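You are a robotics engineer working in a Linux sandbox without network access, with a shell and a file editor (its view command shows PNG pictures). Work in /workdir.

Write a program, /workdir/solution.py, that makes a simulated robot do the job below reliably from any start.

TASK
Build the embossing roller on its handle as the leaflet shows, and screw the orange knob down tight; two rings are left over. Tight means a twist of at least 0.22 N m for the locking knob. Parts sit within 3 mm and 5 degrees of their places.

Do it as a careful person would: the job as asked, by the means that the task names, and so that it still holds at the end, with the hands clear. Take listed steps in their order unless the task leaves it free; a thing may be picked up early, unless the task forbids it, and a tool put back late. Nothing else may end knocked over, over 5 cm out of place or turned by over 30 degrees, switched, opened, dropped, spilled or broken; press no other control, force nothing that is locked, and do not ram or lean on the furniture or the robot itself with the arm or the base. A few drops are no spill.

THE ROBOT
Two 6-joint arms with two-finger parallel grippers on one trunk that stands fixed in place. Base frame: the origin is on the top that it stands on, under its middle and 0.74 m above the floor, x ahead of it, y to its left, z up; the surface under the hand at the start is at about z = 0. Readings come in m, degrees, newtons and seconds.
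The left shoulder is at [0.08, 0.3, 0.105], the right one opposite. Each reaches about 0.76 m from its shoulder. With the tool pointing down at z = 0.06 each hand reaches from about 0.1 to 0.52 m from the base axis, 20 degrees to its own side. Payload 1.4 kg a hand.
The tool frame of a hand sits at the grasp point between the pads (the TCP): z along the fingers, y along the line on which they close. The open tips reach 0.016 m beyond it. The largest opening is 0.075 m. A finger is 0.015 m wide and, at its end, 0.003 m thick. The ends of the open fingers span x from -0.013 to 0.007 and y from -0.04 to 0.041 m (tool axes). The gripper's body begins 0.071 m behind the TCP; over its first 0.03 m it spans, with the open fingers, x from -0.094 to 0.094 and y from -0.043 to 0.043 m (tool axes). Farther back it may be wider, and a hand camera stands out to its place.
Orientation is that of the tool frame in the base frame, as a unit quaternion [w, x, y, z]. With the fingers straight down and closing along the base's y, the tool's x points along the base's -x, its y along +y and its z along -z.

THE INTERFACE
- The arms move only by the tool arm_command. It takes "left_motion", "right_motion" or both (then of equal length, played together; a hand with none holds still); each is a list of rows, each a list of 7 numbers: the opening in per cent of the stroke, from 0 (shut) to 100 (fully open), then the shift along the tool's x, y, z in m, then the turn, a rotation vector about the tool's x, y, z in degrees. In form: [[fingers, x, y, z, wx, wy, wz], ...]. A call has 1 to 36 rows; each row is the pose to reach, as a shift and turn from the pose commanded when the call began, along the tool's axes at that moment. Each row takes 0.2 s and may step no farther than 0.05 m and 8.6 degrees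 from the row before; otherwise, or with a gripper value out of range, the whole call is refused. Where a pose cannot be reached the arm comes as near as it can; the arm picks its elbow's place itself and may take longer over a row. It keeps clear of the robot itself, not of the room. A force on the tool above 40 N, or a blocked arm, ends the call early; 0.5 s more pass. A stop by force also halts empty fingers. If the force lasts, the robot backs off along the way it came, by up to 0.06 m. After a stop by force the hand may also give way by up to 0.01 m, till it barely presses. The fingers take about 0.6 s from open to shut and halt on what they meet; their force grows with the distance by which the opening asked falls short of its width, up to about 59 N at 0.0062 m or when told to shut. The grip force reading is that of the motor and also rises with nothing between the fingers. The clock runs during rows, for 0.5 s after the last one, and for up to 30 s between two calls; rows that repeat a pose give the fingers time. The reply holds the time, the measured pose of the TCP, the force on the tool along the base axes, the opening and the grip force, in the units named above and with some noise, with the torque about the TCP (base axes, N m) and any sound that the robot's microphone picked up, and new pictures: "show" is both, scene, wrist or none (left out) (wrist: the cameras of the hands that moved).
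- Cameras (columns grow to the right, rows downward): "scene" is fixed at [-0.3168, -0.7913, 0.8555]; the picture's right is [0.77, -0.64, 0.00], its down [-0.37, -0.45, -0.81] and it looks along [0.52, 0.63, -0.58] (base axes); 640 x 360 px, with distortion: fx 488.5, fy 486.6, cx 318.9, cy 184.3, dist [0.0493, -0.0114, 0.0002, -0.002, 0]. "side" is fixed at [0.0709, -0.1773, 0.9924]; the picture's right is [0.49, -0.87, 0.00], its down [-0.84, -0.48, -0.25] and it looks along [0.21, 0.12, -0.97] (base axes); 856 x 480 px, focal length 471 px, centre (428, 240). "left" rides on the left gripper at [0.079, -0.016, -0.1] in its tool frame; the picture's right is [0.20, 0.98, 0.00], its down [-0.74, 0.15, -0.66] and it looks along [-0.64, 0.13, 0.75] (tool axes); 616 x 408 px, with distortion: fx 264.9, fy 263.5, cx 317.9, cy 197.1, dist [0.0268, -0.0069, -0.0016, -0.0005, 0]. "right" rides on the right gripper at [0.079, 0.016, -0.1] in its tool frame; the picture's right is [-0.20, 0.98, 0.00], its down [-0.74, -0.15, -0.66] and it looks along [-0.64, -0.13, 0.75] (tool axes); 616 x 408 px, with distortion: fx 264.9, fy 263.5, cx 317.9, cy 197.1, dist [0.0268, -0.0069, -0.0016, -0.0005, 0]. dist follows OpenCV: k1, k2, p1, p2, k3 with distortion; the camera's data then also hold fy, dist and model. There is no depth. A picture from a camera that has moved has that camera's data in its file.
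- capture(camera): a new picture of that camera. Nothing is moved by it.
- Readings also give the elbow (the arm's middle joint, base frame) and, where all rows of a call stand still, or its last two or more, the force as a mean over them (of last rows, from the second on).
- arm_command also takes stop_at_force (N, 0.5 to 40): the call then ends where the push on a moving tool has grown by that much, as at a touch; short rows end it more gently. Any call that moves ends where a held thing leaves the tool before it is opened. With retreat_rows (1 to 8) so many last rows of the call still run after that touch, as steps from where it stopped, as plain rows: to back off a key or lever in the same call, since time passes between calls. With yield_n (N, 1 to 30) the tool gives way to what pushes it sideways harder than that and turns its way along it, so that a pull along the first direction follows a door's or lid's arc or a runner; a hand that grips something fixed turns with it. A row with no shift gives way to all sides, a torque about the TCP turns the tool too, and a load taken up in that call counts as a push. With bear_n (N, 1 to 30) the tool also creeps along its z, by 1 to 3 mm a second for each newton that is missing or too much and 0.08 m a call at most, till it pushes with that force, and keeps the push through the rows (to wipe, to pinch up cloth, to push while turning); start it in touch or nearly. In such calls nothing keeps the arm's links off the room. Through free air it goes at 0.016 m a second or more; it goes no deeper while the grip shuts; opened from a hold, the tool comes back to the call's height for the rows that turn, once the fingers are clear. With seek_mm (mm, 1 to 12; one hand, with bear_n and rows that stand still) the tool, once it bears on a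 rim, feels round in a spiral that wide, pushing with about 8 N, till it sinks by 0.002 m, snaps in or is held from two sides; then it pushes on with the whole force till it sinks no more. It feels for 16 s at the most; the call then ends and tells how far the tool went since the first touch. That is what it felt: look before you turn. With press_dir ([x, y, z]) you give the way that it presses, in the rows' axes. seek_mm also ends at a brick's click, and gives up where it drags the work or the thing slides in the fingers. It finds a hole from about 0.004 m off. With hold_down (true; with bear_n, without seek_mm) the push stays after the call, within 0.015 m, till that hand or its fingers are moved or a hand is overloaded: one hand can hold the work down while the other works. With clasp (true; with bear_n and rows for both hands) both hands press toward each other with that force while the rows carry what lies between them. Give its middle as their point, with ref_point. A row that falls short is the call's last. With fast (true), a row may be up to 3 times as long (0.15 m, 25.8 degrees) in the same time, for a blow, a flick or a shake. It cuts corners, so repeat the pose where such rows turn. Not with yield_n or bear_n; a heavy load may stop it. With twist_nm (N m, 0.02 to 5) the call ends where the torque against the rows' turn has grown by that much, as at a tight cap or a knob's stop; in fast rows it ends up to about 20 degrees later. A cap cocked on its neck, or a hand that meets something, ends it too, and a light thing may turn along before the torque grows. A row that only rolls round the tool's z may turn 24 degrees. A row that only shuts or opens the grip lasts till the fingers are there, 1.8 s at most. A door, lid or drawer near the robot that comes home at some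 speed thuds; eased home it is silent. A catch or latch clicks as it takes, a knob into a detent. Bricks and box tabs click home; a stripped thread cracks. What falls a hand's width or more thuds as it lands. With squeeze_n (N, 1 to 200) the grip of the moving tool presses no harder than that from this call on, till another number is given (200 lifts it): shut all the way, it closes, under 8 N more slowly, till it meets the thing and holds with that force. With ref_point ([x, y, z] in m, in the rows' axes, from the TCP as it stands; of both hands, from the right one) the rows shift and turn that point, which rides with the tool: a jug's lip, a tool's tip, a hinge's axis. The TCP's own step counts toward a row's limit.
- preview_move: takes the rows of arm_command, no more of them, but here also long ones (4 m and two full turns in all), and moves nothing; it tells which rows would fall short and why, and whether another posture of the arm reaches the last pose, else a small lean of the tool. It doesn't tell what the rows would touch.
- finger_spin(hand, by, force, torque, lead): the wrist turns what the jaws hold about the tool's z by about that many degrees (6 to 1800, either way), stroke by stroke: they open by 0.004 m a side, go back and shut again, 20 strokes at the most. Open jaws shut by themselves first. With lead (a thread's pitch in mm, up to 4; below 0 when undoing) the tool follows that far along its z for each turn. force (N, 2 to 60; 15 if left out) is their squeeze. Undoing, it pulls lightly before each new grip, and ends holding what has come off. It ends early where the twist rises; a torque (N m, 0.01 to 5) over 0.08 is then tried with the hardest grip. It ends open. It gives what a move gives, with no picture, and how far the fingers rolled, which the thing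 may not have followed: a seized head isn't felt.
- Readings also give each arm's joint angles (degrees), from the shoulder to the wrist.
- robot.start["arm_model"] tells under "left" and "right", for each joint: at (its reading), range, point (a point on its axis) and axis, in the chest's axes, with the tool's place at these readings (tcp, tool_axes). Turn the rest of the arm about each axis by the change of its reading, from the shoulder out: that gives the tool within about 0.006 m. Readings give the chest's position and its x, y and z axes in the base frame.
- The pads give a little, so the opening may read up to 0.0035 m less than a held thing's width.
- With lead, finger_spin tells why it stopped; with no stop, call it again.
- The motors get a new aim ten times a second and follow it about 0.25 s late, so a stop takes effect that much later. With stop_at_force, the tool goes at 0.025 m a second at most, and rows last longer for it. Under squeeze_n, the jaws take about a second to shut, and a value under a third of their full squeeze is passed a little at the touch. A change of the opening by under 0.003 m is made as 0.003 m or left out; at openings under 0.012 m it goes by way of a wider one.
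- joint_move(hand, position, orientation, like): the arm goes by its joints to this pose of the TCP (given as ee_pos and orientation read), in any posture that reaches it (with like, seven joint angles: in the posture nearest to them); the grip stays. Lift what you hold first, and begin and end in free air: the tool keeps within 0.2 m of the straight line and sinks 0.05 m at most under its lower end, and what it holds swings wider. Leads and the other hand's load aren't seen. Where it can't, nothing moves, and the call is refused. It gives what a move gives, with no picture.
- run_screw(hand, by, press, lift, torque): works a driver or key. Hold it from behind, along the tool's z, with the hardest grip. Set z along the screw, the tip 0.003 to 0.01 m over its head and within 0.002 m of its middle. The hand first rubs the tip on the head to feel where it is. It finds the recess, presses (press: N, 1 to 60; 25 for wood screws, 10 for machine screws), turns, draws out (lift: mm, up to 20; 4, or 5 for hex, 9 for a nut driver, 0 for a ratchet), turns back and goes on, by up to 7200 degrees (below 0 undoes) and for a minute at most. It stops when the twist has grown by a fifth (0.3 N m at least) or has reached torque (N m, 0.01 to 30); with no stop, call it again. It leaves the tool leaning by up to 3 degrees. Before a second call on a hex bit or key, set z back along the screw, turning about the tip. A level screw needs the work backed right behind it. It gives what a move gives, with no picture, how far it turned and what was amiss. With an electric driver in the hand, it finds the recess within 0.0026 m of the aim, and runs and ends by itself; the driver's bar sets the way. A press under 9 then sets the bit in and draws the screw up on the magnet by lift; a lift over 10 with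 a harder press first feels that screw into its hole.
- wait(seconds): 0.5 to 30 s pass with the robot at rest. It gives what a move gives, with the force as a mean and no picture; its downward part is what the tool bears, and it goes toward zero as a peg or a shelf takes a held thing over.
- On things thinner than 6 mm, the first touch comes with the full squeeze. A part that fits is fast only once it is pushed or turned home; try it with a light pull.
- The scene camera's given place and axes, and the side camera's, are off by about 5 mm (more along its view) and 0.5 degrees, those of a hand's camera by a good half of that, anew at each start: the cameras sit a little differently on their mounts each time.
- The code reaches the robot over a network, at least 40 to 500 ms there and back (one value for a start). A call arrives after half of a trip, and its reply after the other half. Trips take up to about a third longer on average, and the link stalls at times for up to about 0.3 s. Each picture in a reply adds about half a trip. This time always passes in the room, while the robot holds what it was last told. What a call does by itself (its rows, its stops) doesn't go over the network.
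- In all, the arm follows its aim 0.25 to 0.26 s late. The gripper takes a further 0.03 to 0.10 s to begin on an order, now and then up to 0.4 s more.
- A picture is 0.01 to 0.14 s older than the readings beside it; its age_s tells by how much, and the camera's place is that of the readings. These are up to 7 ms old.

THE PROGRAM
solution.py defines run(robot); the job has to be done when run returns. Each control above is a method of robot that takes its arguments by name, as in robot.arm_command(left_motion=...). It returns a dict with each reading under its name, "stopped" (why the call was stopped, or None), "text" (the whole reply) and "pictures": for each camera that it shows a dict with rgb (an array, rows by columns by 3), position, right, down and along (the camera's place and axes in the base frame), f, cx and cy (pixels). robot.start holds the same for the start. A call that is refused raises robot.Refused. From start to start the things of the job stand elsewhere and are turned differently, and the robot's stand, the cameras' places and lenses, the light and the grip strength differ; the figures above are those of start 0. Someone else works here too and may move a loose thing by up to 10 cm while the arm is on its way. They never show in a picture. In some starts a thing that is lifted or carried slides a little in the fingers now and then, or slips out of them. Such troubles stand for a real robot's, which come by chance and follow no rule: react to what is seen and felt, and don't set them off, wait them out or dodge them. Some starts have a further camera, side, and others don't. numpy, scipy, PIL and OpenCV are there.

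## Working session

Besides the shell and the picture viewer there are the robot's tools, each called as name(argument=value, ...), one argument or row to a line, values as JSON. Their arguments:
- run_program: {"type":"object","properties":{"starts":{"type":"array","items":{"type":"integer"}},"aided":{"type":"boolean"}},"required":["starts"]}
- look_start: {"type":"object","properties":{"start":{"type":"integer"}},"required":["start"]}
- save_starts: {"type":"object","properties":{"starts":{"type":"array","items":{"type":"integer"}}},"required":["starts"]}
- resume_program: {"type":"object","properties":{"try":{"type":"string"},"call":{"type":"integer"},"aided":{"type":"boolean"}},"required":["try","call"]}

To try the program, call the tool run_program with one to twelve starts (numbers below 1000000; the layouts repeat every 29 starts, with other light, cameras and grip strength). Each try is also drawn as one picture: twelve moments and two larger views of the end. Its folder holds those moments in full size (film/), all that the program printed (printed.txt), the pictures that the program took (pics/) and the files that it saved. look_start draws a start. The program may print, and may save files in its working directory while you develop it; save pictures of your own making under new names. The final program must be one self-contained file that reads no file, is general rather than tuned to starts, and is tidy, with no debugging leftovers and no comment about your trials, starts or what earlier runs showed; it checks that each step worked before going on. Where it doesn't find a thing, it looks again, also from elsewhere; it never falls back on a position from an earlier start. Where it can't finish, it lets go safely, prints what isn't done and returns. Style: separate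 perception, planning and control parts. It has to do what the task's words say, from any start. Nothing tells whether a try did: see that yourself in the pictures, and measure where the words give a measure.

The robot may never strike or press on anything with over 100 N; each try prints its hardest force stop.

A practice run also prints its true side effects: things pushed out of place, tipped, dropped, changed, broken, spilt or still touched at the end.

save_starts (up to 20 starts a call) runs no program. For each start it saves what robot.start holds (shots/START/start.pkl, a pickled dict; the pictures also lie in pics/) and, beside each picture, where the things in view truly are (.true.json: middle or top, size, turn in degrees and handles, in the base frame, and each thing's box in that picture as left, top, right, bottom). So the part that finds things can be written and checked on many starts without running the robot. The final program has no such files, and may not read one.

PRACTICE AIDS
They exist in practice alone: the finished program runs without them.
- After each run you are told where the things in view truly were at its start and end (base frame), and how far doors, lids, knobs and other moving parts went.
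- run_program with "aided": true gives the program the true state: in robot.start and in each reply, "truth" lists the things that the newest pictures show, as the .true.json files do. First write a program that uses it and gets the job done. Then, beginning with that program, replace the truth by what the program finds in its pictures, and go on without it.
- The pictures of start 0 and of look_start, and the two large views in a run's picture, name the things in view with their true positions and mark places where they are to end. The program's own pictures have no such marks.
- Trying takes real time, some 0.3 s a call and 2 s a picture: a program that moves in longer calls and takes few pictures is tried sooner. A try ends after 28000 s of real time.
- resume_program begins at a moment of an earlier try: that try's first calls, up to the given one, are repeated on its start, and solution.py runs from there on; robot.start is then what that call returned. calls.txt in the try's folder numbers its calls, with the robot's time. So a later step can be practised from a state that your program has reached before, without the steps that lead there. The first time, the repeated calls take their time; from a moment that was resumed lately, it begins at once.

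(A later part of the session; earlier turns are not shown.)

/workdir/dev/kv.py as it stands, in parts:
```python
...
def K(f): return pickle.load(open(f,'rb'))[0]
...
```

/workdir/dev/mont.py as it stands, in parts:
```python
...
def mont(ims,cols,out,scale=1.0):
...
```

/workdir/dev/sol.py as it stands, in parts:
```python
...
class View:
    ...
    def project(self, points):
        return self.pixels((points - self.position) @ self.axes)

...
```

```bash
cd /workdir && cat src/30_planning* src/40_control*
```

```text
# ======================================================================= planning

HOVER = 0.055           # from here the hand comes straight down on a part
ROOM = 0.025            # kept between a travelling arm and everything else
LEAFLET_GAP = 0.145     # the leaflet's foot stands this far behind the rod
LEAFLET_LEAN = 0.5


@dataclass(eq=False)
class Part:
    kind: str
    place: np.ndarray


@dataclass
class Grasp:
    body: Body
    heading: float
    pitch: float
    cost: float

    @property
    def axes(self):
        return hand_axes(self.heading, self.pitch)

    def position(self, place, lift=0.0):
        """The TCP that has the fingertips `lift` over the table on both sides of a part."""
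        ahead = turn([0, 0, self.heading])[:, 0]
        return np.r_[place[:2], lift] - 0.001 * ahead - self.axes @ FINGERTIP

    def posture(self, place, lift, slack=1.5):
        return self.body.solve(self.position(place, lift), self.axes, slack=slack)


def opening_for(kind):
    return 2 * KINDS[kind].radius + 0.02


def hand_spheres(opening):
    """Spheres (x, y, z, radius) that cover fingers, gripper, wrist and camera, in tool axes."""
    spheres = []
    for z, front, thickness in ((0.013, -0.006, 0.003), (0.005, -0.014, 0.004), (-0.005, -0.025, 0.006),
                                (-0.017, -0.038, 0.009), (-0.031, -0.055, 0.016), (-0.052, -0.097, 0.0235)):
        radius = max(thickness / 2, 0.003)
        for x in np.linspace(0.007 - radius, front + radius, 2 + int(-front / 0.02)):
            spheres += [(x, sign * (opening / 2 + thickness - radius), z, radius) for sign in (-1, 1)]
    spheres += [(x, y, -0.074, 0.014) for x in (-0.081, -0.057, -0.033, -0.008) for y in (-0.029, 0, 0.029)]
    spheres += [(-0.045, 0, -0.11, 0.035), (-0.045, 0, -0.15, 0.035), (-0.085, 0, -0.166, 0.04),
                (-0.045, 0, -0.2, 0.04), (0.02, 0, -0.113, 0.02), (0.055, 0, -0.111, 0.02),
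                (0.085, 0.016, -0.107, 0.018), (0.085, -0.016, -0.107, 0.018)]
    return np.array(spheres)


def arm_spheres(body, postures, opening):
    """Centres and radii of spheres over the hand and, last, ten over the forearm and upper arm."""
    position, axes, joints, _ = body.chain.frames(np.atleast_2d(postures) + body.offsets)
    hand = hand_spheres(opening)
    along = np.linspace(0, 1, 5)[:, None]
    links = [joints[:, None, i] * (1 - along) + joints[:, None, i - 1] * along for i in (3, 2)]
    centres = np.concatenate([position[:, None] + hand[:, :3] @ axes.transpose(0, 2, 1), *links], 1)
    return centres, np.r_[hand[:, 3], np.full(10, 0.045)]


def sphere_gap(centres, radii, others, other_radii):
    distance = np.linalg.norm(centres[:, :, None] - others[:, None], axis=-1)
    return (distance - radii[:, None] - other_radii).min((1, 2))


class Table:
    """What stands on the table, and ways round it."""

    def __init__(self, bodies):
        self.bodies = bodies
        self.rod = None
        self.parts = []
        self.stack = []

    @property
    def stack_top(self):
        return COLLAR_TOP + sum(KINDS[kind].height for kind in self.stack)

    def columns(self, without=None):
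        """Upright cylinders (x, y, radius, bottom, top): trunk, arms' feet, stand, handle and parts."""
        columns = [(0, 0, 0.06, 0, 0.04), (0, 0, 0.03, 0, 1.0)]
        columns += [(*body.chain.base, 0.055, 0, 0.12) for body in self.bodies]
        columns += [(self.rod[0], self.rod[1] + y, 0.036, 0, 0.005) for y in (-0.017, 0.017)]
        columns += [(*self.rod, radius, 0, top) for radius, top in ((0.037, 0.036), (0.016, COLLAR_TOP), (0.007, ROD_TOP))]
        if self.stack:
            columns.append((*self.rod, 0.0235, COLLAR_TOP, self.stack_top))
        columns += [(*part.place, KINDS[part.kind].radius, 0, KINDS[part.kind].height)
                    for part in self.parts if part is not without]
        return np.array(columns)

    def clearance(self, body, postures, opening, without=None, other=None):
        """The least gap at each posture between the arm and all but the table top."""
        centres, radii = arm_spheres(body, postures, opening)
        hand, columns = centres[:, :-10], self.columns(without)
        beside = np.linalg.norm(centres[:, :-5, None, :2] - columns[:, :2], axis=-1) - columns[:, 2]
        above = np.maximum(centres[:, :-5, None, 2] - columns[:, 4], columns[:, 3] - centres[:, :-5, None, 2])
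        distance = np.hypot(np.maximum(beside, 0), np.maximum(above, 0)) + np.minimum(np.maximum(beside, above), 0)
        before_leaflet = self.rod[0] + LEAFLET_GAP + LEAFLET_LEAN * hand[..., 2] - hand[..., 0]
        gaps = [(distance.min(2) - radii[:-5]).min(1), (before_leaflet - radii[:-10]).min(1),
                sphere_gap(hand, radii[:-10], centres[:, -4:], radii[-4:])]
        if other is not None:
            gaps.append(sphere_gap(centres, radii, *other))
        return np.min(gaps, 0)

    def route(self, body, start, goal, opening, other, floor):
        """Postures from start to goal, the TCP above `floor`, with straight joint moves between them."""
        nodes = [start, goal] + [body.polar(heading, radius, height, pitch)
                                 for radius, height, pitch in ((0.2, 0.1, 5), (0.2, 0.2, 15), (0.28, 0.1, 28),
                                                               (0.28, 0.18, 28), (0.3, 0.27, 30), (0.36, 0.1, 30),
                                                               (0.36, 0.18, 30), (0.36, 0.28, 36), (0.44, 0.14, 32))
                                 for heading in range(-45, 91, 15)]
        nodes = np.array([q for q in nodes if q is not None])
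        places = body.pose(nodes)[0]
        end_gaps = self.clearance(body, nodes[:2], opening, other=other)

        def free(postures):
            at = body.pose(postures)[0]
            away = np.linalg.norm(at[:, None] - places[:2], axis=-1)
            room = np.minimum((end_gaps + 0.15 * away).min(1), ROOM) - 0.003
            height = np.minimum((places[:2, 2] + 0.15 * away).min(1), floor) - 0.003
            return (self.clearance(body, postures, opening, other=other) > room) & (at[:, 2] > height)

        def length(i, j):
            return np.linalg.norm(places[i] - places[j]) + 0.001 * np.linalg.norm(nodes[i] - nodes[j])

        usable, done = np.flatnonzero(free(nodes)), set()
        queue = [(0.0, 0.0, (0,))]
        while queue:
            _, cost, path = heapq.heappop(queue)
            here = path[-1]
            if here in done:
                continue
            if here and not free(np.linspace(nodes[path[-2]], nodes[here], int(length(path[-2], here) / 0.02) + 3)).all():
                continue
            if here == 1:
                return [nodes[i] for i in path[1:]]
            done.add(here)
            for there in set(usable) - done:
                total = cost + length(here, there) + 0.05
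                heapq.heappush(queue, (total + length(there, 1), total, path + (there,)))
        raise Unfinished(f"no free way for the {body.side} arm")

    def rod_pitch(self, body):
        """The least pitch at which a hand can hold a part over the rod; None if it is too much."""
        above = np.r_[self.rod, ROD_TOP + 0.045]
        for pitch in range(28, 39, 2):
            if body.solve(above, hand_axes(body.chain.heading(above), pitch), slack=2.5) is not None:
                return pitch
        return None

    def grasp(self, body, part, pitches):
        """The best way for one arm to take a part at one of these pitches; None if there is none."""
        options = []
        for pitch in pitches:
            for swing in range(-90, 91, 10):
                grasp = Grasp(body, body.chain.heading(part.place) + swing, pitch, 0.0)
                ends = [grasp.posture(part.place, lift, slack=4) for lift in (0, HOVER)]
                if ends[0] is None or ends[1] is None:
                    continue
                gap = self.clearance(body, np.linspace(*ends, 4), opening_for(part.kind), without=part).min()
                reach = np.linalg.norm(part.place - body.chain.base)
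                grasp.cost = ((swing / 60) ** 2 + 150 * max(0.018 - gap, 0) + abs(pitch - pitches[0]) / 20
                              + (abs(reach - 0.35) / 0.2) ** 2)
                if gap > 0.005:
                    options.append(grasp)
        return min(options, key=lambda grasp: grasp.cost, default=None)

    def grasp_for_rod(self, part):
        """The best grasp with which the part can go straight onto the rod; None if there is none."""
        least = [(body, self.rod_pitch(body)) for body in self.bodies]
        options = [self.grasp(body, part, range(pitch, 39, 5)) for body, pitch in least if pitch]
        return min(filter(None, options), key=lambda grasp: grasp.cost, default=None)

    def any_grasp(self, part):
        options = [self.grasp(body, part, (28, 22, 16, 10)) for body in self.bodies]
        return min(filter(None, options), key=lambda grasp: grasp.cost, default=None)

    def free_spot(self, body, pitch, kind):
        """An open place before the stand for this hand to set a part down, and how it reaches there."""
        spots = [self.rod + radius * turn([0, 0, angle])[:2, 0]
                 for radius in (0.12, 0.15, 0.18, 0.21) for angle in range(100, 261, 10)]

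        def room(spot):
            columns = self.columns()
            return min(np.min(np.linalg.norm(columns[:, :2] - spot, axis=1) - columns[:, 2]), 0.075)

        for spot in sorted(spots, key=room, reverse=True)[:25]:
            part = Part(kind, spot)
            grasp = self.grasp(body, part, [pitch])
            if grasp and grasp.cost < 2 and self.grasp_for_rod(part):
                return part, grasp
        raise Unfinished("no room to set a part down")


# ======================================================================== control


class Arm:
    """Drives one arm through postures and keeps track of the pose that it has commanded."""

    def __init__(self, robot, body):
        self.robot, self.body, self.side = robot, body, body.side
        self.reading = robot.start
        self.aim = self.q
        self.opening = STROKE
        # how far each joint rests behind its command, after moving up and after moving down
        self.lag = np.outer([1, -1], [0.3, 1.1, 1.0, 1.0, 0.7, 0.5])

    def read(self, name):
        return np.array(self.reading[f"{self.side}_{name}"], float)

    @property
    def q(self):
        """The joint readings, refined by the finer reading of the tool's place."""
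        q = self.read("joint angles")[JOINTS]
        at, _, points, directions = self.body.chain.frames(q)
        return q + np.degrees(np.linalg.pinv(np.cross(directions, at - points).T) @ (self.read("ee_pos") - at))

    @property
    def pose(self):
        return self.body.pose(self.q)

    def spheres(self):
        return arm_spheres(self.body, self.q, STROKE)

    def look(self):
        self.send([self.aim], show="wrist")
        return View(self.reading["pictures"][self.side], self.body, self.q)

    def send(self, aims, **options):
        """Command these postures, one a row; returns why the robot stopped, if it did."""
        for first in range(0, len(aims), 36):
            position, axes = self.body.chain.pose(self.aim)
            places, turns = self.body.chain.pose(np.array(aims[first:first + 36]))
            opening = np.full(len(places), np.clip(100 * self.opening / STROKE, 0, 100))
            rows = np.c_[opening, (places - position) @ axes, turn_vector(axes.T @ turns)]
            self.reading = self.robot.arm_command(**{f"{self.side}_motion": rows.tolist()}, **options)
            if self.reading["stopped"]:
                self.aim = self.q
                return self.reading["stopped"]
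            self.aim = aims[first + len(places) - 1]
        return None

    def lead(self, motion):
        """What to add to a posture so that joints which move this way come to rest on it."""
        return np.where(motion > 0.1, self.lag[0], np.where(motion < -0.1, self.lag[1], self.lag.mean(0)))

    def row_count(self, postures, pace):
        places, axes = self.body.chain.pose(postures)
        longest = np.linalg.norm(np.diff(places, axis=0), axis=1).max() / pace
        widest = np.linalg.norm(turn_vector(axes[1:] @ axes[:-1].transpose(0, 2, 1)), axis=1).max() / 7.5
        return int((len(postures) - 1) * max(longest, widest)) + 1

    def glide(self, aims, postures, pace):
        """Append commands that take up the joints' friction, then ease through the postures."""
        leads = self.lead(np.gradient(postures, axis=0) * (len(postures) - 1))
        path = postures + leads
        aims += list(np.linspace(aims[-1], path[0], self.row_count(np.array([aims[-1], path[0]]), 0.04) + 1)[1:])
        count = int(1.6 * self.row_count(path, pace)) + 2
        stations = (len(path) - 1) * (1 - np.cos(np.linspace(0, np.pi, count + 1)[1:])) / 2
        aims += list(np.array([np.interp(stations, range(len(path)), joint) for joint in path.T]).T)

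    def move(self, route, pace=0.04, **options):
        """Go through postures by straight joint moves, and learn the friction from the last one."""
        aims, stops = [self.aim], [self.q, *route]
        for start, end in zip(stops, stops[1:]):
            self.glide(aims, np.linspace(start, end, 13), pace)
        stopped = self.send(aims[1:] + aims[-1:], **options)
        if not stopped:
            motion = stops[-1] - stops[-2]
            self.lag += 0.4 * (self.aim - self.q - self.lag) * [motion > 3, motion < -3]
        note("move", self.side, "err", (self.pose[0] - self.body.pose(route[-1])[0]) * 1e3, (self.q - route[-1]).round(2))  #dev
        return stopped

    def line(self, position, axes=None):
        """Postures along the straight line from the hand's present pose to another."""
        start, start_axes = self.pose
        twist = np.zeros(3) if axes is None else turn_vector(axes @ start_axes.T)
        postures = [self.q]
        for t in np.linspace(0, 1, 7)[1:]:
            postures.append(self.body.solve(start + t * (position - start), turn(t * twist) @ start_axes, postures[-1], 0.5))
            if postures[-1] is None:
                raise Unfinished(f"the {self.side} hand can't reach that far")
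        return np.array(postures)

    def slide(self, position, axes=None, pace=0.02, **options):
        aims = [self.aim]
        self.glide(aims, self.line(position, axes), pace)
        stopped = self.send(aims[1:] + aims[-1:], **options)
        note("slide", self.side, "err", (self.pose[0] - position) * 1e3, "F", self.read("ft_force"))  #dev
        return stopped

    def shifted(self, aim, shift):
        position, axes = self.body.pose(aim)
        posture = self.body.solve(position + shift, axes, aim, 0.0)
        if posture is None:
            raise Unfinished(f"the {self.side} hand can't reach that far")
        return posture

    def correct(self, shift):
        """Shift the hand finely: every joint backs off and comes in from one side, so its lag repeats."""
        aim = self.shifted(self.aim, shift)
        upward = np.sign(aim - self.shifted(aim, -0.01 * UP))
        away = aim + np.r_[1.2, upward[1:4] * [3.3, 6.0, 3.5], 2.5, 2.5]
        away = np.clip(away, *(self.body.chain.limits + [0.3, -0.3]).T)
        self.send([*np.linspace(self.aim, away, 4)[1:], away, *np.linspace(away, aim, 8)[1:], aim])

    def sink(self, depth, give):
        """Go down in small steps; True if something holds the hand up by more than `give`."""
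        height = self.pose[0][2]
        for lower in np.linspace(0, depth, int(np.ceil(depth / 0.003)) + 1)[1:]:
            self.send([self.shifted(self.aim, -UP * depth / np.ceil(depth / 0.003))] * 2)
            note("sink", lower * 1e3, (self.pose[0][2] - height + lower) * 1e3, self.read("ft_force"))  #dev
            if self.pose[0][2] - (height - lower) > give:
                return True
        return False

    def relax(self):
        """Stop pressing, and stay."""
        self.send([self.q + 0.6 * self.lead(self.aim - self.q)] * 2)

    def grip(self, opening, **options):
        self.opening = opening
        self.send([self.aim] * 2, **options)
        return self.width

    @property
    def width(self):
        return float(self.read("gripper_width"))
```

```bash
cd /workdir && cat src/50_job* && cat dev/harness.py dev/build.py dev/ed.py dev/e4.py dev/e5.py dev/kv.py dev/an1.py
```

```text
# ======================================================================== the job

SURVEY = ((0, 0.2, 0.14, -3), (35, 0.2, 0.14, -3), (70, 0.2, 0.14, -3), (70, 0.3, 0.19, 12),
          (40, 0.3, 0.19, 12), (10, 0.3, 0.19, 12), (42, 0.3, 0.24, 30), (45, 0.2, 0.2, 25))
PARKED = (0, 0.25, 0.2, 20)
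GAP = 0.012     # between a part and the rod's tip while they are lined up


@dataclass
class Hold:
    """A part in a hand."""
    arm: Arm
    kind: str
    pitch: float
    width: float
    top: np.ndarray     # the middle of the part's top, in tool axes

    def foot(self):
        position, axes = self.arm.pose
        return position + axes @ self.top - KINDS[self.kind].height * UP

    @property
    def lost(self):
        return self.arm.width < self.width - 0.012

    def slid(self, view):
        """How far the part has moved in the fingers, across the line of sight."""
        position, axes = self.arm.pose
        expected = position + axes @ self.top
        seen = top_middle(view, self.kind, expected)
        return np.linalg.norm(np.cross(seen - expected, unit(expected - view.position)))


class Job:
    def __init__(self, robot):
        self.arms = [Arm(robot, Body(robot.start, side)) for side in SIDES]
        self.table = Table([arm.body for arm in self.arms])

    def arm_of(self, body):
        return next(arm for arm in self.arms if arm.body is body)

    def other(self, arm):
        return next(other for other in self.arms if other is not arm)

    # ------------------------------------------------------------ getting about

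    def travel(self, arm, goal):
        opening = max(arm.opening, 0.045)
        if arm.move(self.table.route(arm.body, arm.q, goal, opening, self.other(arm).spheres(), 0.07)):
            note("travel stopped")  #dev
            pass

    def park(self, arm):
        goal = arm.body.polar(*PARKED)
        if np.abs(arm.q - goal).max() > 5:
            self.travel(arm, goal)

    # ------------------------------------------------------------------ looking

    def survey(self):
        views = []
        for arm in self.arms:
            for pose in SURVEY:
                arm.move([arm.body.polar(*pose)])
                views.append(arm.look())
            arm.move([arm.body.polar(*PARKED)])
        tips = {arm.side: find_fingertips([view for view in views if view.body is arm.body]) for arm in self.arms}
        calibrate(self.table.bodies, views, tips)
        keep("survey", views)  #dev
        self.table.rod = find_rod(views)
        if self.table.rod is None:
            raise Unfinished("the handle's rod is not to be seen")
        self.chart(views)

    def sightings(self, view):
        return [s for s in find_parts(view) if s.point[0] < self.table.rod[0] + LEAFLET_GAP]

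    def chart(self, views):
        groups = gather([s for view in views for s in self.sightings(view)], 0.02)
        self.table.parts = [Part(group[0].kind, group[0].point[:2]) for group in groups]
        note("parts", [(p.kind, p.place.round(3).tolist()) for p in self.table.parts])  #dev

    def look_round(self):
        views = []
        for arm in self.arms:
            self.park(self.other(arm))
            for pose in SURVEY:
                self.travel(arm, arm.body.polar(*pose))
                views.append(arm.look())
        self.chart(views)

    def notice(self, view, wanted):
        """Bring the chart up to date with a picture; True if the wanted part is in it."""
        seen = False
        for sighting in self.sightings(view):
            if sighting.steepness < 0.4:
                continue
            place = sighting.point[:2]
            known = [part for part in self.table.parts
                     if part.kind == sighting.kind and np.linalg.norm(part.place - place) < 0.03]
            if not known:
                note("new part", sighting.kind, place)  #dev
                self.table.parts.append(Part(sighting.kind, place))
            elif wanted in known:
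                wanted.place, seen = place, True
        return seen

    # ------------------------------------------------------- taking and setting

    def touch_table(self, arm, grasp, place):
        arm.slide(grasp.position(place, 0.005), grasp.axes)
        arm.sink(0.018, 0.003)
        arm.relax()

    def rise(self, arm, height=HOVER):
        arm.slide(arm.pose[0] + height * UP)

    def between_fingers(self, arm, kind, place):
        """The middle of a part's top in tool axes, while the fingertips rest on the table."""
        view = arm.look()
        keep("low_" + kind, view)  #dev
        position, axes = arm.pose
        level = (position + axes @ FINGERTIP)[2] + KINDS[kind].height
        return axes.T @ (top_middle(view, kind, np.r_[place, level]) - position)

    def pick(self, part, grasp):
        """Take a part from the table; None if it has to be looked for or planned anew."""
        arm, kind = self.arm_of(grasp.body), part.kind
        note("pick", kind, part.place, arm.side, grasp.heading - arm.body.chain.heading(part.place), grasp.pitch, grasp.cost)  #dev
        self.park(self.other(arm))
        arm.opening = opening_for(kind)
        self.travel(arm, grasp.posture(part.place, HOVER))
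        for lift in (0.03, None):
            planned, view = part.place, arm.look()
            keep("hover_" + kind, view)  #dev
            seen = self.notice(view, part)
            note("seen", seen, (part.place - planned) * 1e3)  #dev
            if not seen or np.linalg.norm(part.place - planned) > 0.012:
                if not seen:
                    self.table.parts.remove(part)
                arm.slide(grasp.position(planned, HOVER))
                return None
            if lift:
                arm.slide(grasp.position(part.place, lift), grasp.axes)
        aim = part.place
        for _ in range(4):
            self.touch_table(arm, grasp, aim)
            position, axes = arm.pose
            part.place = (position + axes @ self.between_fingers(arm, kind, part.place))[:2]
            miss = grasp.position(part.place)[:2] - position[:2]
            note("touch z", (position[2] - grasp.position(part.place)[2]) * 1e3, "miss", miss @ turn([0, 0, grasp.heading])[:2, :2] * 1e3)  #dev
            if np.all(np.abs(miss @ turn([0, 0, grasp.heading])[:2, :2]) < [0.0025, 0.005]):
                break
            aim = aim + miss
            self.rise(arm, 0.02)
        width = arm.grip(0, squeeze_n=40)
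        middle = position + axes @ FINGERTIP
        top = self.between_fingers(arm, kind, middle[:2] + 0.001 * turn([0, 0, grasp.heading])[:2, 0])
        note("width", width, "top", top * 1e3, "ahead", (axes @ (top - FINGERTIP)) @ turn([0, 0, grasp.heading]) * 1e3)  #dev
        if abs(width - 2 * KINDS[kind].radius + 0.001) > 0.004:
            arm.grip(opening_for(kind))
            self.rise(arm)
            return None
        self.table.parts.remove(part)
        self.rise(arm)
        return Hold(arm, kind, grasp.pitch, width, top)

    def set_down(self, hold):
        arm = hold.arm
        part, grasp = self.table.free_spot(arm.body, hold.pitch, hold.kind)
        note("set down", part)  #dev
        self.park(self.other(arm))
        self.travel(arm, grasp.posture(part.place, HOVER))
        arm.slide(grasp.position(part.place, 0.012), grasp.axes)
        arm.sink(0.024, 0.003)
        arm.relax()
        arm.grip(opening_for(hold.kind))
        self.rise(arm)
        self.table.parts.append(part)

    def bring_out(self, part):
        """Move a part that can't go straight onto the rod to an open place."""
        grasp = self.table.any_grasp(part)
        if grasp is None:
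            raise Unfinished(f"the {part.kind} lies where no hand can take it")
        hold = self.pick(part, grasp)
        if hold:
            self.set_down(hold)

    def free_the_back(self):
        """Bring out the parts that the growing roller would hem in."""
        built = Table(self.table.bodies)
        built.rod, built.parts, built.stack = self.table.rod, self.table.parts, LEAFLET_ORDER
        for part in list(self.table.parts):
            if part.kind != "rope" and np.linalg.norm(part.place - built.rod) < 0.13:
                grasp = built.grasp_for_rod(part)
                if grasp is None or grasp.cost > 2.5:
                    self.bring_out(part)

    def fetch(self, kind):
        for _ in range(10):
            parts = [part for part in self.table.parts if part.kind == kind]
            options = [(grasp, part) for part in parts if (grasp := self.table.grasp_for_rod(part))]
            if options:
                grasp, part = min(options, key=lambda option: option[0].cost)
                hold = self.pick(part, grasp)
                if hold:
                    return hold
            elif parts:
                self.bring_out(parts[0])
            else:
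                self.look_round()
        raise Unfinished(f"no {kind} could be taken from the table")

    # ------------------------------------------------------------- onto the rod

    def over_rod(self, hold):
        """Bring the part over the rod and the other hand's camera to its side."""
        arm, helper, rod = hold.arm, self.other(hold.arm), self.table.rod
        grasp = Grasp(arm.body, arm.body.chain.heading(rod), hold.pitch, 0.0)
        self.travel(arm, grasp.posture(rod, ROD_TOP + 0.025))
        view = arm.look()
        keep("high_" + hold.kind, (view, hold.top))  #dev
        note("slid high", hold.slid(view) * 1e3, arm.width)  #dev
        if hold.lost or hold.slid(view) > 0.0015:
            return False
        watch = Grasp(helper.body, grasp.heading + np.sign(arm.body.chain.base[1]) * 90, 30, 0.0)
        helper.opening = STROKE
        self.travel(helper, watch.posture(rod - 0.14 * turn([0, 0, watch.heading])[:2, 0], 0.18))
        arm.slide(grasp.position(rod, ROD_TOP + GAP + 0.003), grasp.axes, pace=0.01)
        arm.correct(np.zeros(3))
        return True

    def misalignment(self, hold):
        """The shift that brings the part's bore over the rod's tip; None if the part has slid."""
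        arm, tip = hold.arm, np.r_[self.table.rod, ROD_TOP]
        own, side = arm.look(), self.other(arm).look()
        keep("own_" + hold.kind, (own, side, hold.top, hold.width, tip, self.table.stack_top))  #dev
        note("slid", hold.slid(own) * 1e3, "width", arm.width)  #dev
        if hold.lost or hold.slid(own) > 0.0015:
            return None
        offsets = [rod_offset(view, tip, self.table.stack_top + 0.003) for view in (own, side)]
        finger = finger_offset(side, *arm.pose, hold.width)
        foot = hold.foot()
        across = [facing(view, tip) for view in (own, side)]
        misses = [(tip - foot) @ direction for direction in across]
        if offsets[0] is not None:
            misses[0] += offsets[0] @ across[0]
        if offsets[1] is not None and finger is not None:
            misses[1] += (offsets[1] - finger) @ across[1]
        shift = np.linalg.solve([*across, UP], [*misses, ROD_TOP + GAP - foot[2]])
        note("shift", shift * 1e3, "true", spy_truth(hold.kind))  #dev
        return shift

    def seat(self, hold, depth):
        """Centre the part on the rod and lower it; True once it has gone `depth` below the tip."""
        arm = hold.arm
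        if not self.over_rod(hold):
            return False
        ahead = turn([0, 0, arm.body.chain.heading(self.table.rod)])[:, 0]
        for trial in (0, -0.0025, 0.0025, -0.005, 0.005):
            for _ in range(6):
                shift = None if hold.lost else self.misalignment(hold)
                if shift is None:
                    return False
                shift += trial * ahead
                if np.linalg.norm(shift[:2]) < 0.0012 and abs(shift[2]) < 0.004:
                    break
                arm.correct(shift)
            start = arm.aim
            arm.send([*np.linspace(start, arm.shifted(start, -UP * (hold.foot()[2] - ROD_TOP - 0.005)), 4)[1:]])
            if not arm.sink(hold.foot()[2] - ROD_TOP + depth, 0.006):
                return True
            note("BLOCKED", hold.foot())  #dev
            arm.send([*np.linspace(arm.aim, start, 5)[1:]])
            arm.correct(np.zeros(3))
        return False

    def withdraw(self, arm):
        position, axes = arm.pose
        arm.slide(position - 0.07 * unit(axes[:, 2] * [1, 1, 0]) + 0.01 * UP)

    def mount(self, kind):
        for _ in range(6):
            hold = self.fetch(kind)
            arm = hold.arm
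            if self.seat(hold, 0.012):
                drop = hold.foot()[2] - max(self.table.stack_top + 0.003, ROD_TOP - 0.07)
                if drop > 0:
                    arm.send([arm.shifted(arm.aim, -UP * d) for d in np.linspace(0, drop, int(drop / 0.004) + 2)[1:]])
                keep("down_" + kind, arm.look())  #dev
                arm.grip(opening_for(kind))
                self.withdraw(arm)
                self.table.stack.append(kind)
                keep("after_" + kind, arm.look())  #dev
                note("MOUNTED", kind, spy_truth(kind))  #dev
                return
            note("NOT SEATED", "lost" if hold.lost else "slid")  #dev
            if hold.lost:
                arm.grip(opening_for(kind))
            else:
                self.rise(arm, 0.012)
                self.set_down(hold)
        raise Unfinished(f"the {kind} ring would not go onto the rod")


import sys, os, pickle, time, traceback, numpy as np
sys.path.insert(0,'/workdir/dev')
import sol
np.set_printoptions(linewidth=200,suppress=True,precision=4)
class Spy:
    def __init__(s,robot,n=0):
        s._r=robot; s.n=n; s.start=robot.start; s.Refused=robot.Refused; s.truth={}; s.t=0; s.f=open('dev.txt','w'); s.last=robot.start
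        sol.note=s.note; sol.keep=s.keep; sol.spy=s; sol.spy_truth=lambda k:(true_of(s,k,[.38,0,.25]),true_of(s,'handle'))
    def note(s,*a):
        print(f'[{s.n} t{s.t:.0f}]',*[f'{x:.4g}' if isinstance(x,float) else x for x in a],file=s.f,flush=True)
    def keep(s,tag,obj):
        os.makedirs('keep',exist_ok=True)
        pickle.dump((obj,s.last.get('truth')),open(f'keep/{s.n:04d}_{tag}.pkl','wb'))
    def __reduce__(s): return (int,(s.n,))
    def __getattr__(s,name):
        f=getattr(s._r,name)
        def call(**k):
            r=f(**k); s.n+=1; s.t=r.get('time',s.t); s.last=r
            extra=[l for l in r['text'].split('\n') if l and not l.startswith(('time','left_','right_','chest')) and 'joints allow' not in l]
            if extra or r.get('stopped'): s.note('   reply:',name,r.get('stopped'),extra)
            return r
        return call
def resume(robot,path):
    n=int(path.split('ck_')[1].split('.')[0]); robot=Spy(robot,n)
    x=pickle.load(open(path,'rb')); J=x[0] if isinstance(x,tuple) else x
    for a in J.arms: a.robot=robot
    return robot,x
def true_of(robot,name,near=None):
    T=[t for t in robot.last.get('truth',[]) if name in t['name']]
    if near is not None: T=sorted(T,key=lambda t:np.linalg.norm(np.array(t['centre'])-near))[:1]
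    return [(t['centre'],t.get('tilt'),t.get('yaw')) for t in T]

def ck(robot,x): pickle.dump(x,open('ck_%d.pkl'%robot.n,'wb')); robot.note('CHECKPOINT')
import sys,glob,re
src=''.join(open(f).read() for f in sorted(glob.glob('/workdir/src/*.py')))
final=''.join(l for l in src.splitlines(True) if not l.rstrip().endswith('#dev')).rstrip()+'\n'
hook='''
def note(*a): pass
def keep(*a): pass
def spy_truth(*a): pass
'''
open('/workdir/dev/sol.py','w').write(src+hook)
open('/workdir/dev/final.py','w').write(final)
if len(sys.argv)>1:
    if sys.argv[1]=='final': open('/workdir/solution.py','w').write(final)
    else: open('/workdir/solution.py','w').write("import sys; sys.path.insert(0,'/workdir/dev')\nfrom harness import *\nfrom sol import *\n"+open(sys.argv[1]).read())
def sub(p,a,b):
    p='/workdir/src/'+p; s=open(p).read(); assert s.count(a)==1,(p,a,s.count(a)); open(p,'w').write(s.replace(a,b))
def between(p,a,b,new):
    p='/workdir/src/'+p; s=open(p).read(); i=s.index(a); j=s.index(b,i) if b else len(s); open(p,'w').write(s[:i]+new+s[j:])
H,G,P,C,Q,A,J='00_head.py','10_geometry.py','20_perception.py','25_close.py','30_planning.py','40_control.py','50_job.py'
def run(robot):
    robot=Spy(robot); note=robot.note
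    try:
        J=Job(robot); J.survey(); ck(robot,J)
        J.free_the_back()
        for kind in LEAFLET_ORDER: J.mount(kind); ck(robot,J)
        hold=J.fetch('knob'); J.over_rod(hold); ck(robot,(J,hold)); J.misalignment(hold)
    except Exception: note(traceback.format_exc())
def run(robot):
    robot,(J,hold)=resume(robot,'/workdir/runs/012_start0/ck_529.pkl'); note=robot.note; keep=robot.keep; T=J.table
    try:
        a=hold.arm; o=J.other(a); h=a.body.chain.heading(T.rod); ahead=turn([0,0,h])[:,0]
        for _ in range(6):
            s=J.misalignment(hold)-0.0025*ahead
            if np.linalg.norm(s[:2])<0.001 and abs(s[2])<0.004: break
            a.correct(s)
        note('blocked',a.sink(0.03,0.005),hold.foot()); keep('own',a.look()); keep('obs',o.look()); note(sol.spy_truth('knob'))
        J.park(o); ck(robot,(J,hold))
        def swing(by,**k):
            p,R=a.body.pose(a.aim); c=p+R@hold.top; n=int(abs(by)/5); q0=a.q; Q=[a.aim]
            for t in np.linspace(0,1,n+1)[1:]:
                W=turn([0,0,by*t]); Q.append(a.body.solve(c+W@(p-c),W@R,Q[-1],0))
            Q=np.array(Q); d=np.gradient(Q,axis=0)*n; L=a.lead(d)*[1,0,0,0,1,1]-a.lead(a.aim-a.q)*[1,0,0,0,1,1]
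            st=a.send(list((Q+L)[1:])+[Q[-1]+L[-1]],**k)
            note('swing',by,st,hold.foot(),'M',a.read('moment'),'F',a.read('ft_force'),(a.aim-a.q).round(1))
            keep('own',a.look()); note(sol.spy_truth('knob'))
        swing(30); swing(-30); swing(-30)
        a.relax(); a.grip(0.055); keep('own',a.look()); note(sol.spy_truth('knob'))
    except Exception: note(traceback.format_exc())
import sys,pickle,glob; sys.path.insert(0,'/workdir/dev')
import numpy as np, sol
from mont import mont
def K(f): return pickle.load(open(f,'rb'))[0]
if __name__=='__main__':
    run,cols,scale=sys.argv[1],int(sys.argv[2]),float(sys.argv[3])
    F=sorted(f for p in sys.argv[4:] for f in glob.glob(f'/workdir/runs/{run}*/keep/*{p}*'))
    print([f.split('/')[-1] for f in F])
    mont([np.ascontiguousarray(K(f).image[::-1,::-1,::-1]).astype(np.uint8) for f in F],cols,'/workdir/dev/m.png',scale)
from kv import *
from sol import *
import collections
np.set_printoptions(linewidth=200,suppress=True,precision=1)
def measure(own,side,top,w,tip,st,kind):
    p,R=own.body.pose(own.q); foot=p+R@top-KINDS[kind].height*UP
    o=[rod_offset(v,tip,st+.003) for v in (own,side)]; f=finger_offset(side,p,R,w)
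    if f is None or any(x is None for x in o): return None
    ac=[facing(v,tip) for v in (own,side)]
    return np.linalg.solve([*ac,UP],[(tip-foot+o[0])@ac[0],(tip-foot+o[1]-f)@ac[1],0])
if __name__=='__main__':
  for d in sorted(d for p in sys.argv[1:] for d in glob.glob(f'/workdir/runs/{p}*')):
    rows=collections.defaultdict(list)
    for f in sorted(glob.glob(d+'/keep/*_own_*')):
        (own,side,top,w,tip,st),T=pickle.load(open(f,'rb')); kind=f.split('_')[-1][:-4]
        part=max((t for t in T if kind in t['name']),key=lambda t:t['centre'][2]); H=[t for t in T if 'handle' in t['name']][0]
        base=np.array([round((H['centre'][0]-.335)/.05)*.05+.335,round((H['centre'][1]+.01)/.05)*.05-.01])
        rod=base+(np.array(H['centre'][:2])-base)*(1 if H['tilt']==0 else 2)
        s=measure(own,side,top,w,tip,st,kind)
        if s is None: print('  none',f[-22:]); continue
        R=turn([0,0,own.body.chain.heading(tip)])[:2,:2]
        rows[(round(st,3),kind[:3],own.body.side[0])].append((s[:2]-(rod-part['centre'][:2]))@R*1e3)
    print(d[-11:],*[f'{k[1]}{k[2]}{np.mean(v,0)}' for k,v in rows.items()])
```

```bash
cd /workdir && ls runs/013_start0 runs/013_start0/keep runs/014_start1 && ls runs/014_start1/keep | tail -8 && cat runs/013_start0/dev.txt | cut -c1-260 | tail -40; cat runs/013_start0/printed.txt | tail -20
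```

```text
runs/013_start0:
calls.txt
ck_543.pkl
dev.txt
film
film.png
keep
pics
printed.txt
solution.py

runs/013_start0/keep:
0531_own_knob.pkl
0534_own_knob.pkl
0541_own.pkl
0542_obs.pkl
0545_own.pkl
0547_own.pkl
0549_own.pkl
0552_own.pkl

runs/014_start1:
calls.txt
ck_117.pkl
ck_159.pkl
ck_197.pkl
ck_234.pkl
ck_277.pkl
ck_319.pkl
ck_34.pkl
ck_356.pkl
ck_398.pkl
ck_417.pkl
ck_81.pkl
dev.txt
film
film.png
keep
pics
printed.txt
solution.py
0395_down_zigzag.pkl
0398_after_zigzag.pkl
0401_hover_knob.pkl
0403_hover_knob.pkl
0409_low_knob.pkl
0411_low_knob.pkl
0414_high_knob.pkl
0419_own_knob.pkl
[531 t978] slid 0.5113 width 0.0347
[531 t978] rod_offset 0.5740721 0.002296
[531 t978] rod_offset 0.9267986 0.001463
[531 t978] finger_offset 0.79539305 0.0006462 -0.001523
[531 t978] shift [2.6396 2.9183 3.6406] true ([([0.387, -0.018, 0.22], 2, -72.0)], [([0.385, -0.01, 0.103], 0, -90.0)])
[534 t984] slid 0.4402 width 0.0347
[534 t984] rod_offset 0.5242607 0.002418
[534 t984] rod_offset 0.9246329 0.001751
[534 t984] finger_offset 0.803267 0.0005671 -0.0008884
[534 t984] shift [ 2.3652 -1.1418  0.4405] true ([([0.387, -0.013, 0.224], 2, -72.0)], [([0.385, -0.01, 0.103], 0, -90.0)])
[535 t985] sink 3 -0.4754 [ 2.4 -3.7  2.9]
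[536 t986] sink 6 -0.05204 [ 2.3 -1.9  3.1]
[537 t987] sink 9 -1.097 [ 2.4 -3.4  3.2]
[538 t988] sink 12 1.26 [ 3.5 -2.6  3.3]
[539 t990] sink 15 4.119 [ 2.4 -2.3  3.2]
[540 t991] sink 18 7.163 [ 2.3 -3.6  4.5]
[540 t991] blocked True [ 0.3911 -0.0038  0.2017]
[542 t993] ([([0.389, -0.013, 0.213], 1, -73.0)], [([0.386, -0.01, 0.103], 0, -90.0)])
[543 t997] move right err [ 0.727  -0.3449  0.8602] [-0.15  0.04 -0.2  -0.02 -0.15 -0.17]
[543 t997] CHECKPOINT
[544 t999] swing 30 None [ 0.3899 -0.0014  0.2048] M [-0.02  0.05 -0.06] F [-2.8  3.3 -3.2] [ 0.4  1.  -1.4  1.1  1.3  1.1]
[545 t1000] ([([0.391, -0.006, 0.216], 1, -43.0)], [([0.385, -0.01, 0.103], 0, -90.0)])
[546 t1002] swing -30 None [ 0.3931 -0.0035  0.2015] M [0.03 0.04 0.04] F [ 2.5 -3.4  2.9] [-0.4 -0.8  0.6  0.  -1.2 -0.9]
[547 t1003] ([([0.391, -0.013, 0.213], 1, -73.0)], [([0.385, -0.01, 0.103], 0, -90.0)])
[548 t1005] swing -30 None [ 0.3899 -0.0019  0.2059] M [ 0.02 -0.04  0.  ] F [-4.4  1.9 -2.4] [-0.5  0.8 -0.9  0.8 -1.  -1.1]
[549 t1006] ([([0.383, -0.012, 0.217], 1, -103.0)], [([0.385, -0.01, 0.103], 0, -90.0)])
[552 t1010] ([([0.373, -0.027, 0.204], 89, -61.0)], [([0.385, -0.01, 0.103], 0, -90.0)])
```

View /workdir/start0/pics/000_scene.png

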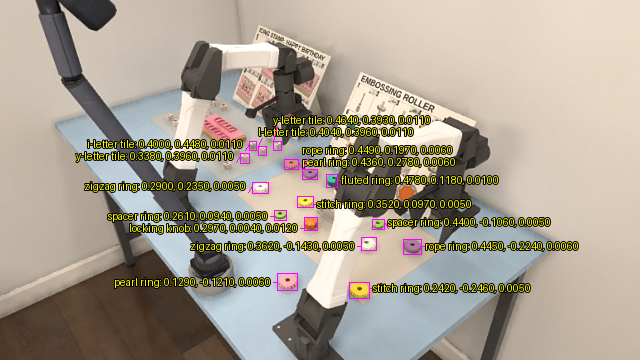

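```bash
cd /workdir/dev && cat mont.py z2.py && cat > z4.py <<'E'
from kv import *
import cv2
from sol import *
ims=[]
for f in ['013_start0/keep/0534_own_knob.pkl','014_start1/keep/0419_own_knob.pkl']+[x[14:] for x in glob.glob('/workdir/runs/014_start8/keep/*own_knob*')]:
    own,side,top,w,tip,st=K('/workdir/runs/'+f)
    for v in (own,side):
        c=v.project(tip+[0,0,.01]).astype(int)
        im=np.pad(v.image,((100,100),(100,100),(0,0)))[c[1]+100-90:c[1]+100+90,c[0]+100-90:c[0]+100+90]
        ims.append(cv2.resize(np.ascontiguousarray(im[::-1,::-1,::-1]).astype(np.uint8),None,fx=3,fy=3,interpolation=cv2.INTER_CUBIC))
mont([ims[i] for i in (0,2,4,1,3,5)],3,'m.png',1)
E
python3 z4.py
```

```text
import sys,cv2,numpy as np
def mont(ims,cols,out,scale=1.0):
    ims=[cv2.imread(i) if isinstance(i,str) else i for i in ims]
    if scale!=1: ims=[cv2.resize(i,None,fx=scale,fy=scale,interpolation=cv2.INTER_AREA if scale<1 else cv2.INTER_CUBIC) for i in ims]
    h=max(i.shape[0] for i in ims); w=max(i.shape[1] for i in ims)
    rows=(len(ims)+cols-1)//cols
    M=np.zeros((rows*h,cols*w,3),np.uint8)
    for k,i in enumerate(ims):
        r,c=divmod(k,cols); M[r*h:r*h+i.shape[0],c*w:c*w+i.shape[1]]=i
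    cv2.imwrite(out,M)
if __name__=='__main__':
    mont(sys.argv[4:],int(sys.argv[2]),sys.argv[1],float(sys.argv[3]))
from kv import *
from sol import *
import cv2
sol.note=print
def crop(v,c,h,pts=(),size=420):
    u,w=v.project(c); k=size/(2*h)
    M=np.array([[-k,0,size/2+k*u],[0,-k,size/2+k*w]])
    im=cv2.warpAffine(v.image[...,::-1].astype(np.uint8),M,(size,size),flags=cv2.INTER_CUBIC)
    for P,col in pts:
        for p in v.project(np.array(P).reshape(-1,3)):
            x,y=M@np.r_[p,1]; cv2.circle(im,(int(x*16),int(y*16)),20,col,-1,cv2.LINE_AA,4)
    return im
if __name__=='__main__':
  F=sorted(glob.glob('/workdir/runs/010*/keep/*_o[wb]*'))+sorted(glob.glob('/workdir/runs/011*/keep/*_o[wb]*'))[:3]
  tip=np.array([0.3912,-0.0067,ROD_TOP]); out=[]
  for f in F:
    v=K(f); d=rod_offset(v,tip,0.09); a=facing(v,tip); pts=[]
    if d is not None: pts.append(([tip+d+s*a*.005-UP*z for s in (-1,1) for z in (0,.007,.015,.022)],(0,0,255)))
    if 'own' in f: own=v
    else:
        p,R=own.body.pose(own.q); w=.0316 if '0073' in f else .045
        e=finger_offset(v,p,R,w); s=np.sign((v.position-p)@R[:,1])*(w/2+.002)
        pts.append(([p+e+R@[x,s,z] for x,z in [[-0.019, -0.008], [-0.003, 0.016], [0.007, 0.016], [0.007, 0.003]]],(0,255,0)))
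    out.append(crop(v,tip if '011' not in f or '0053' in f else tip-UP*.05,60 if 'own' in f else 45,pts))
  mont(out,4,'/workdir/dev/m.png')
```

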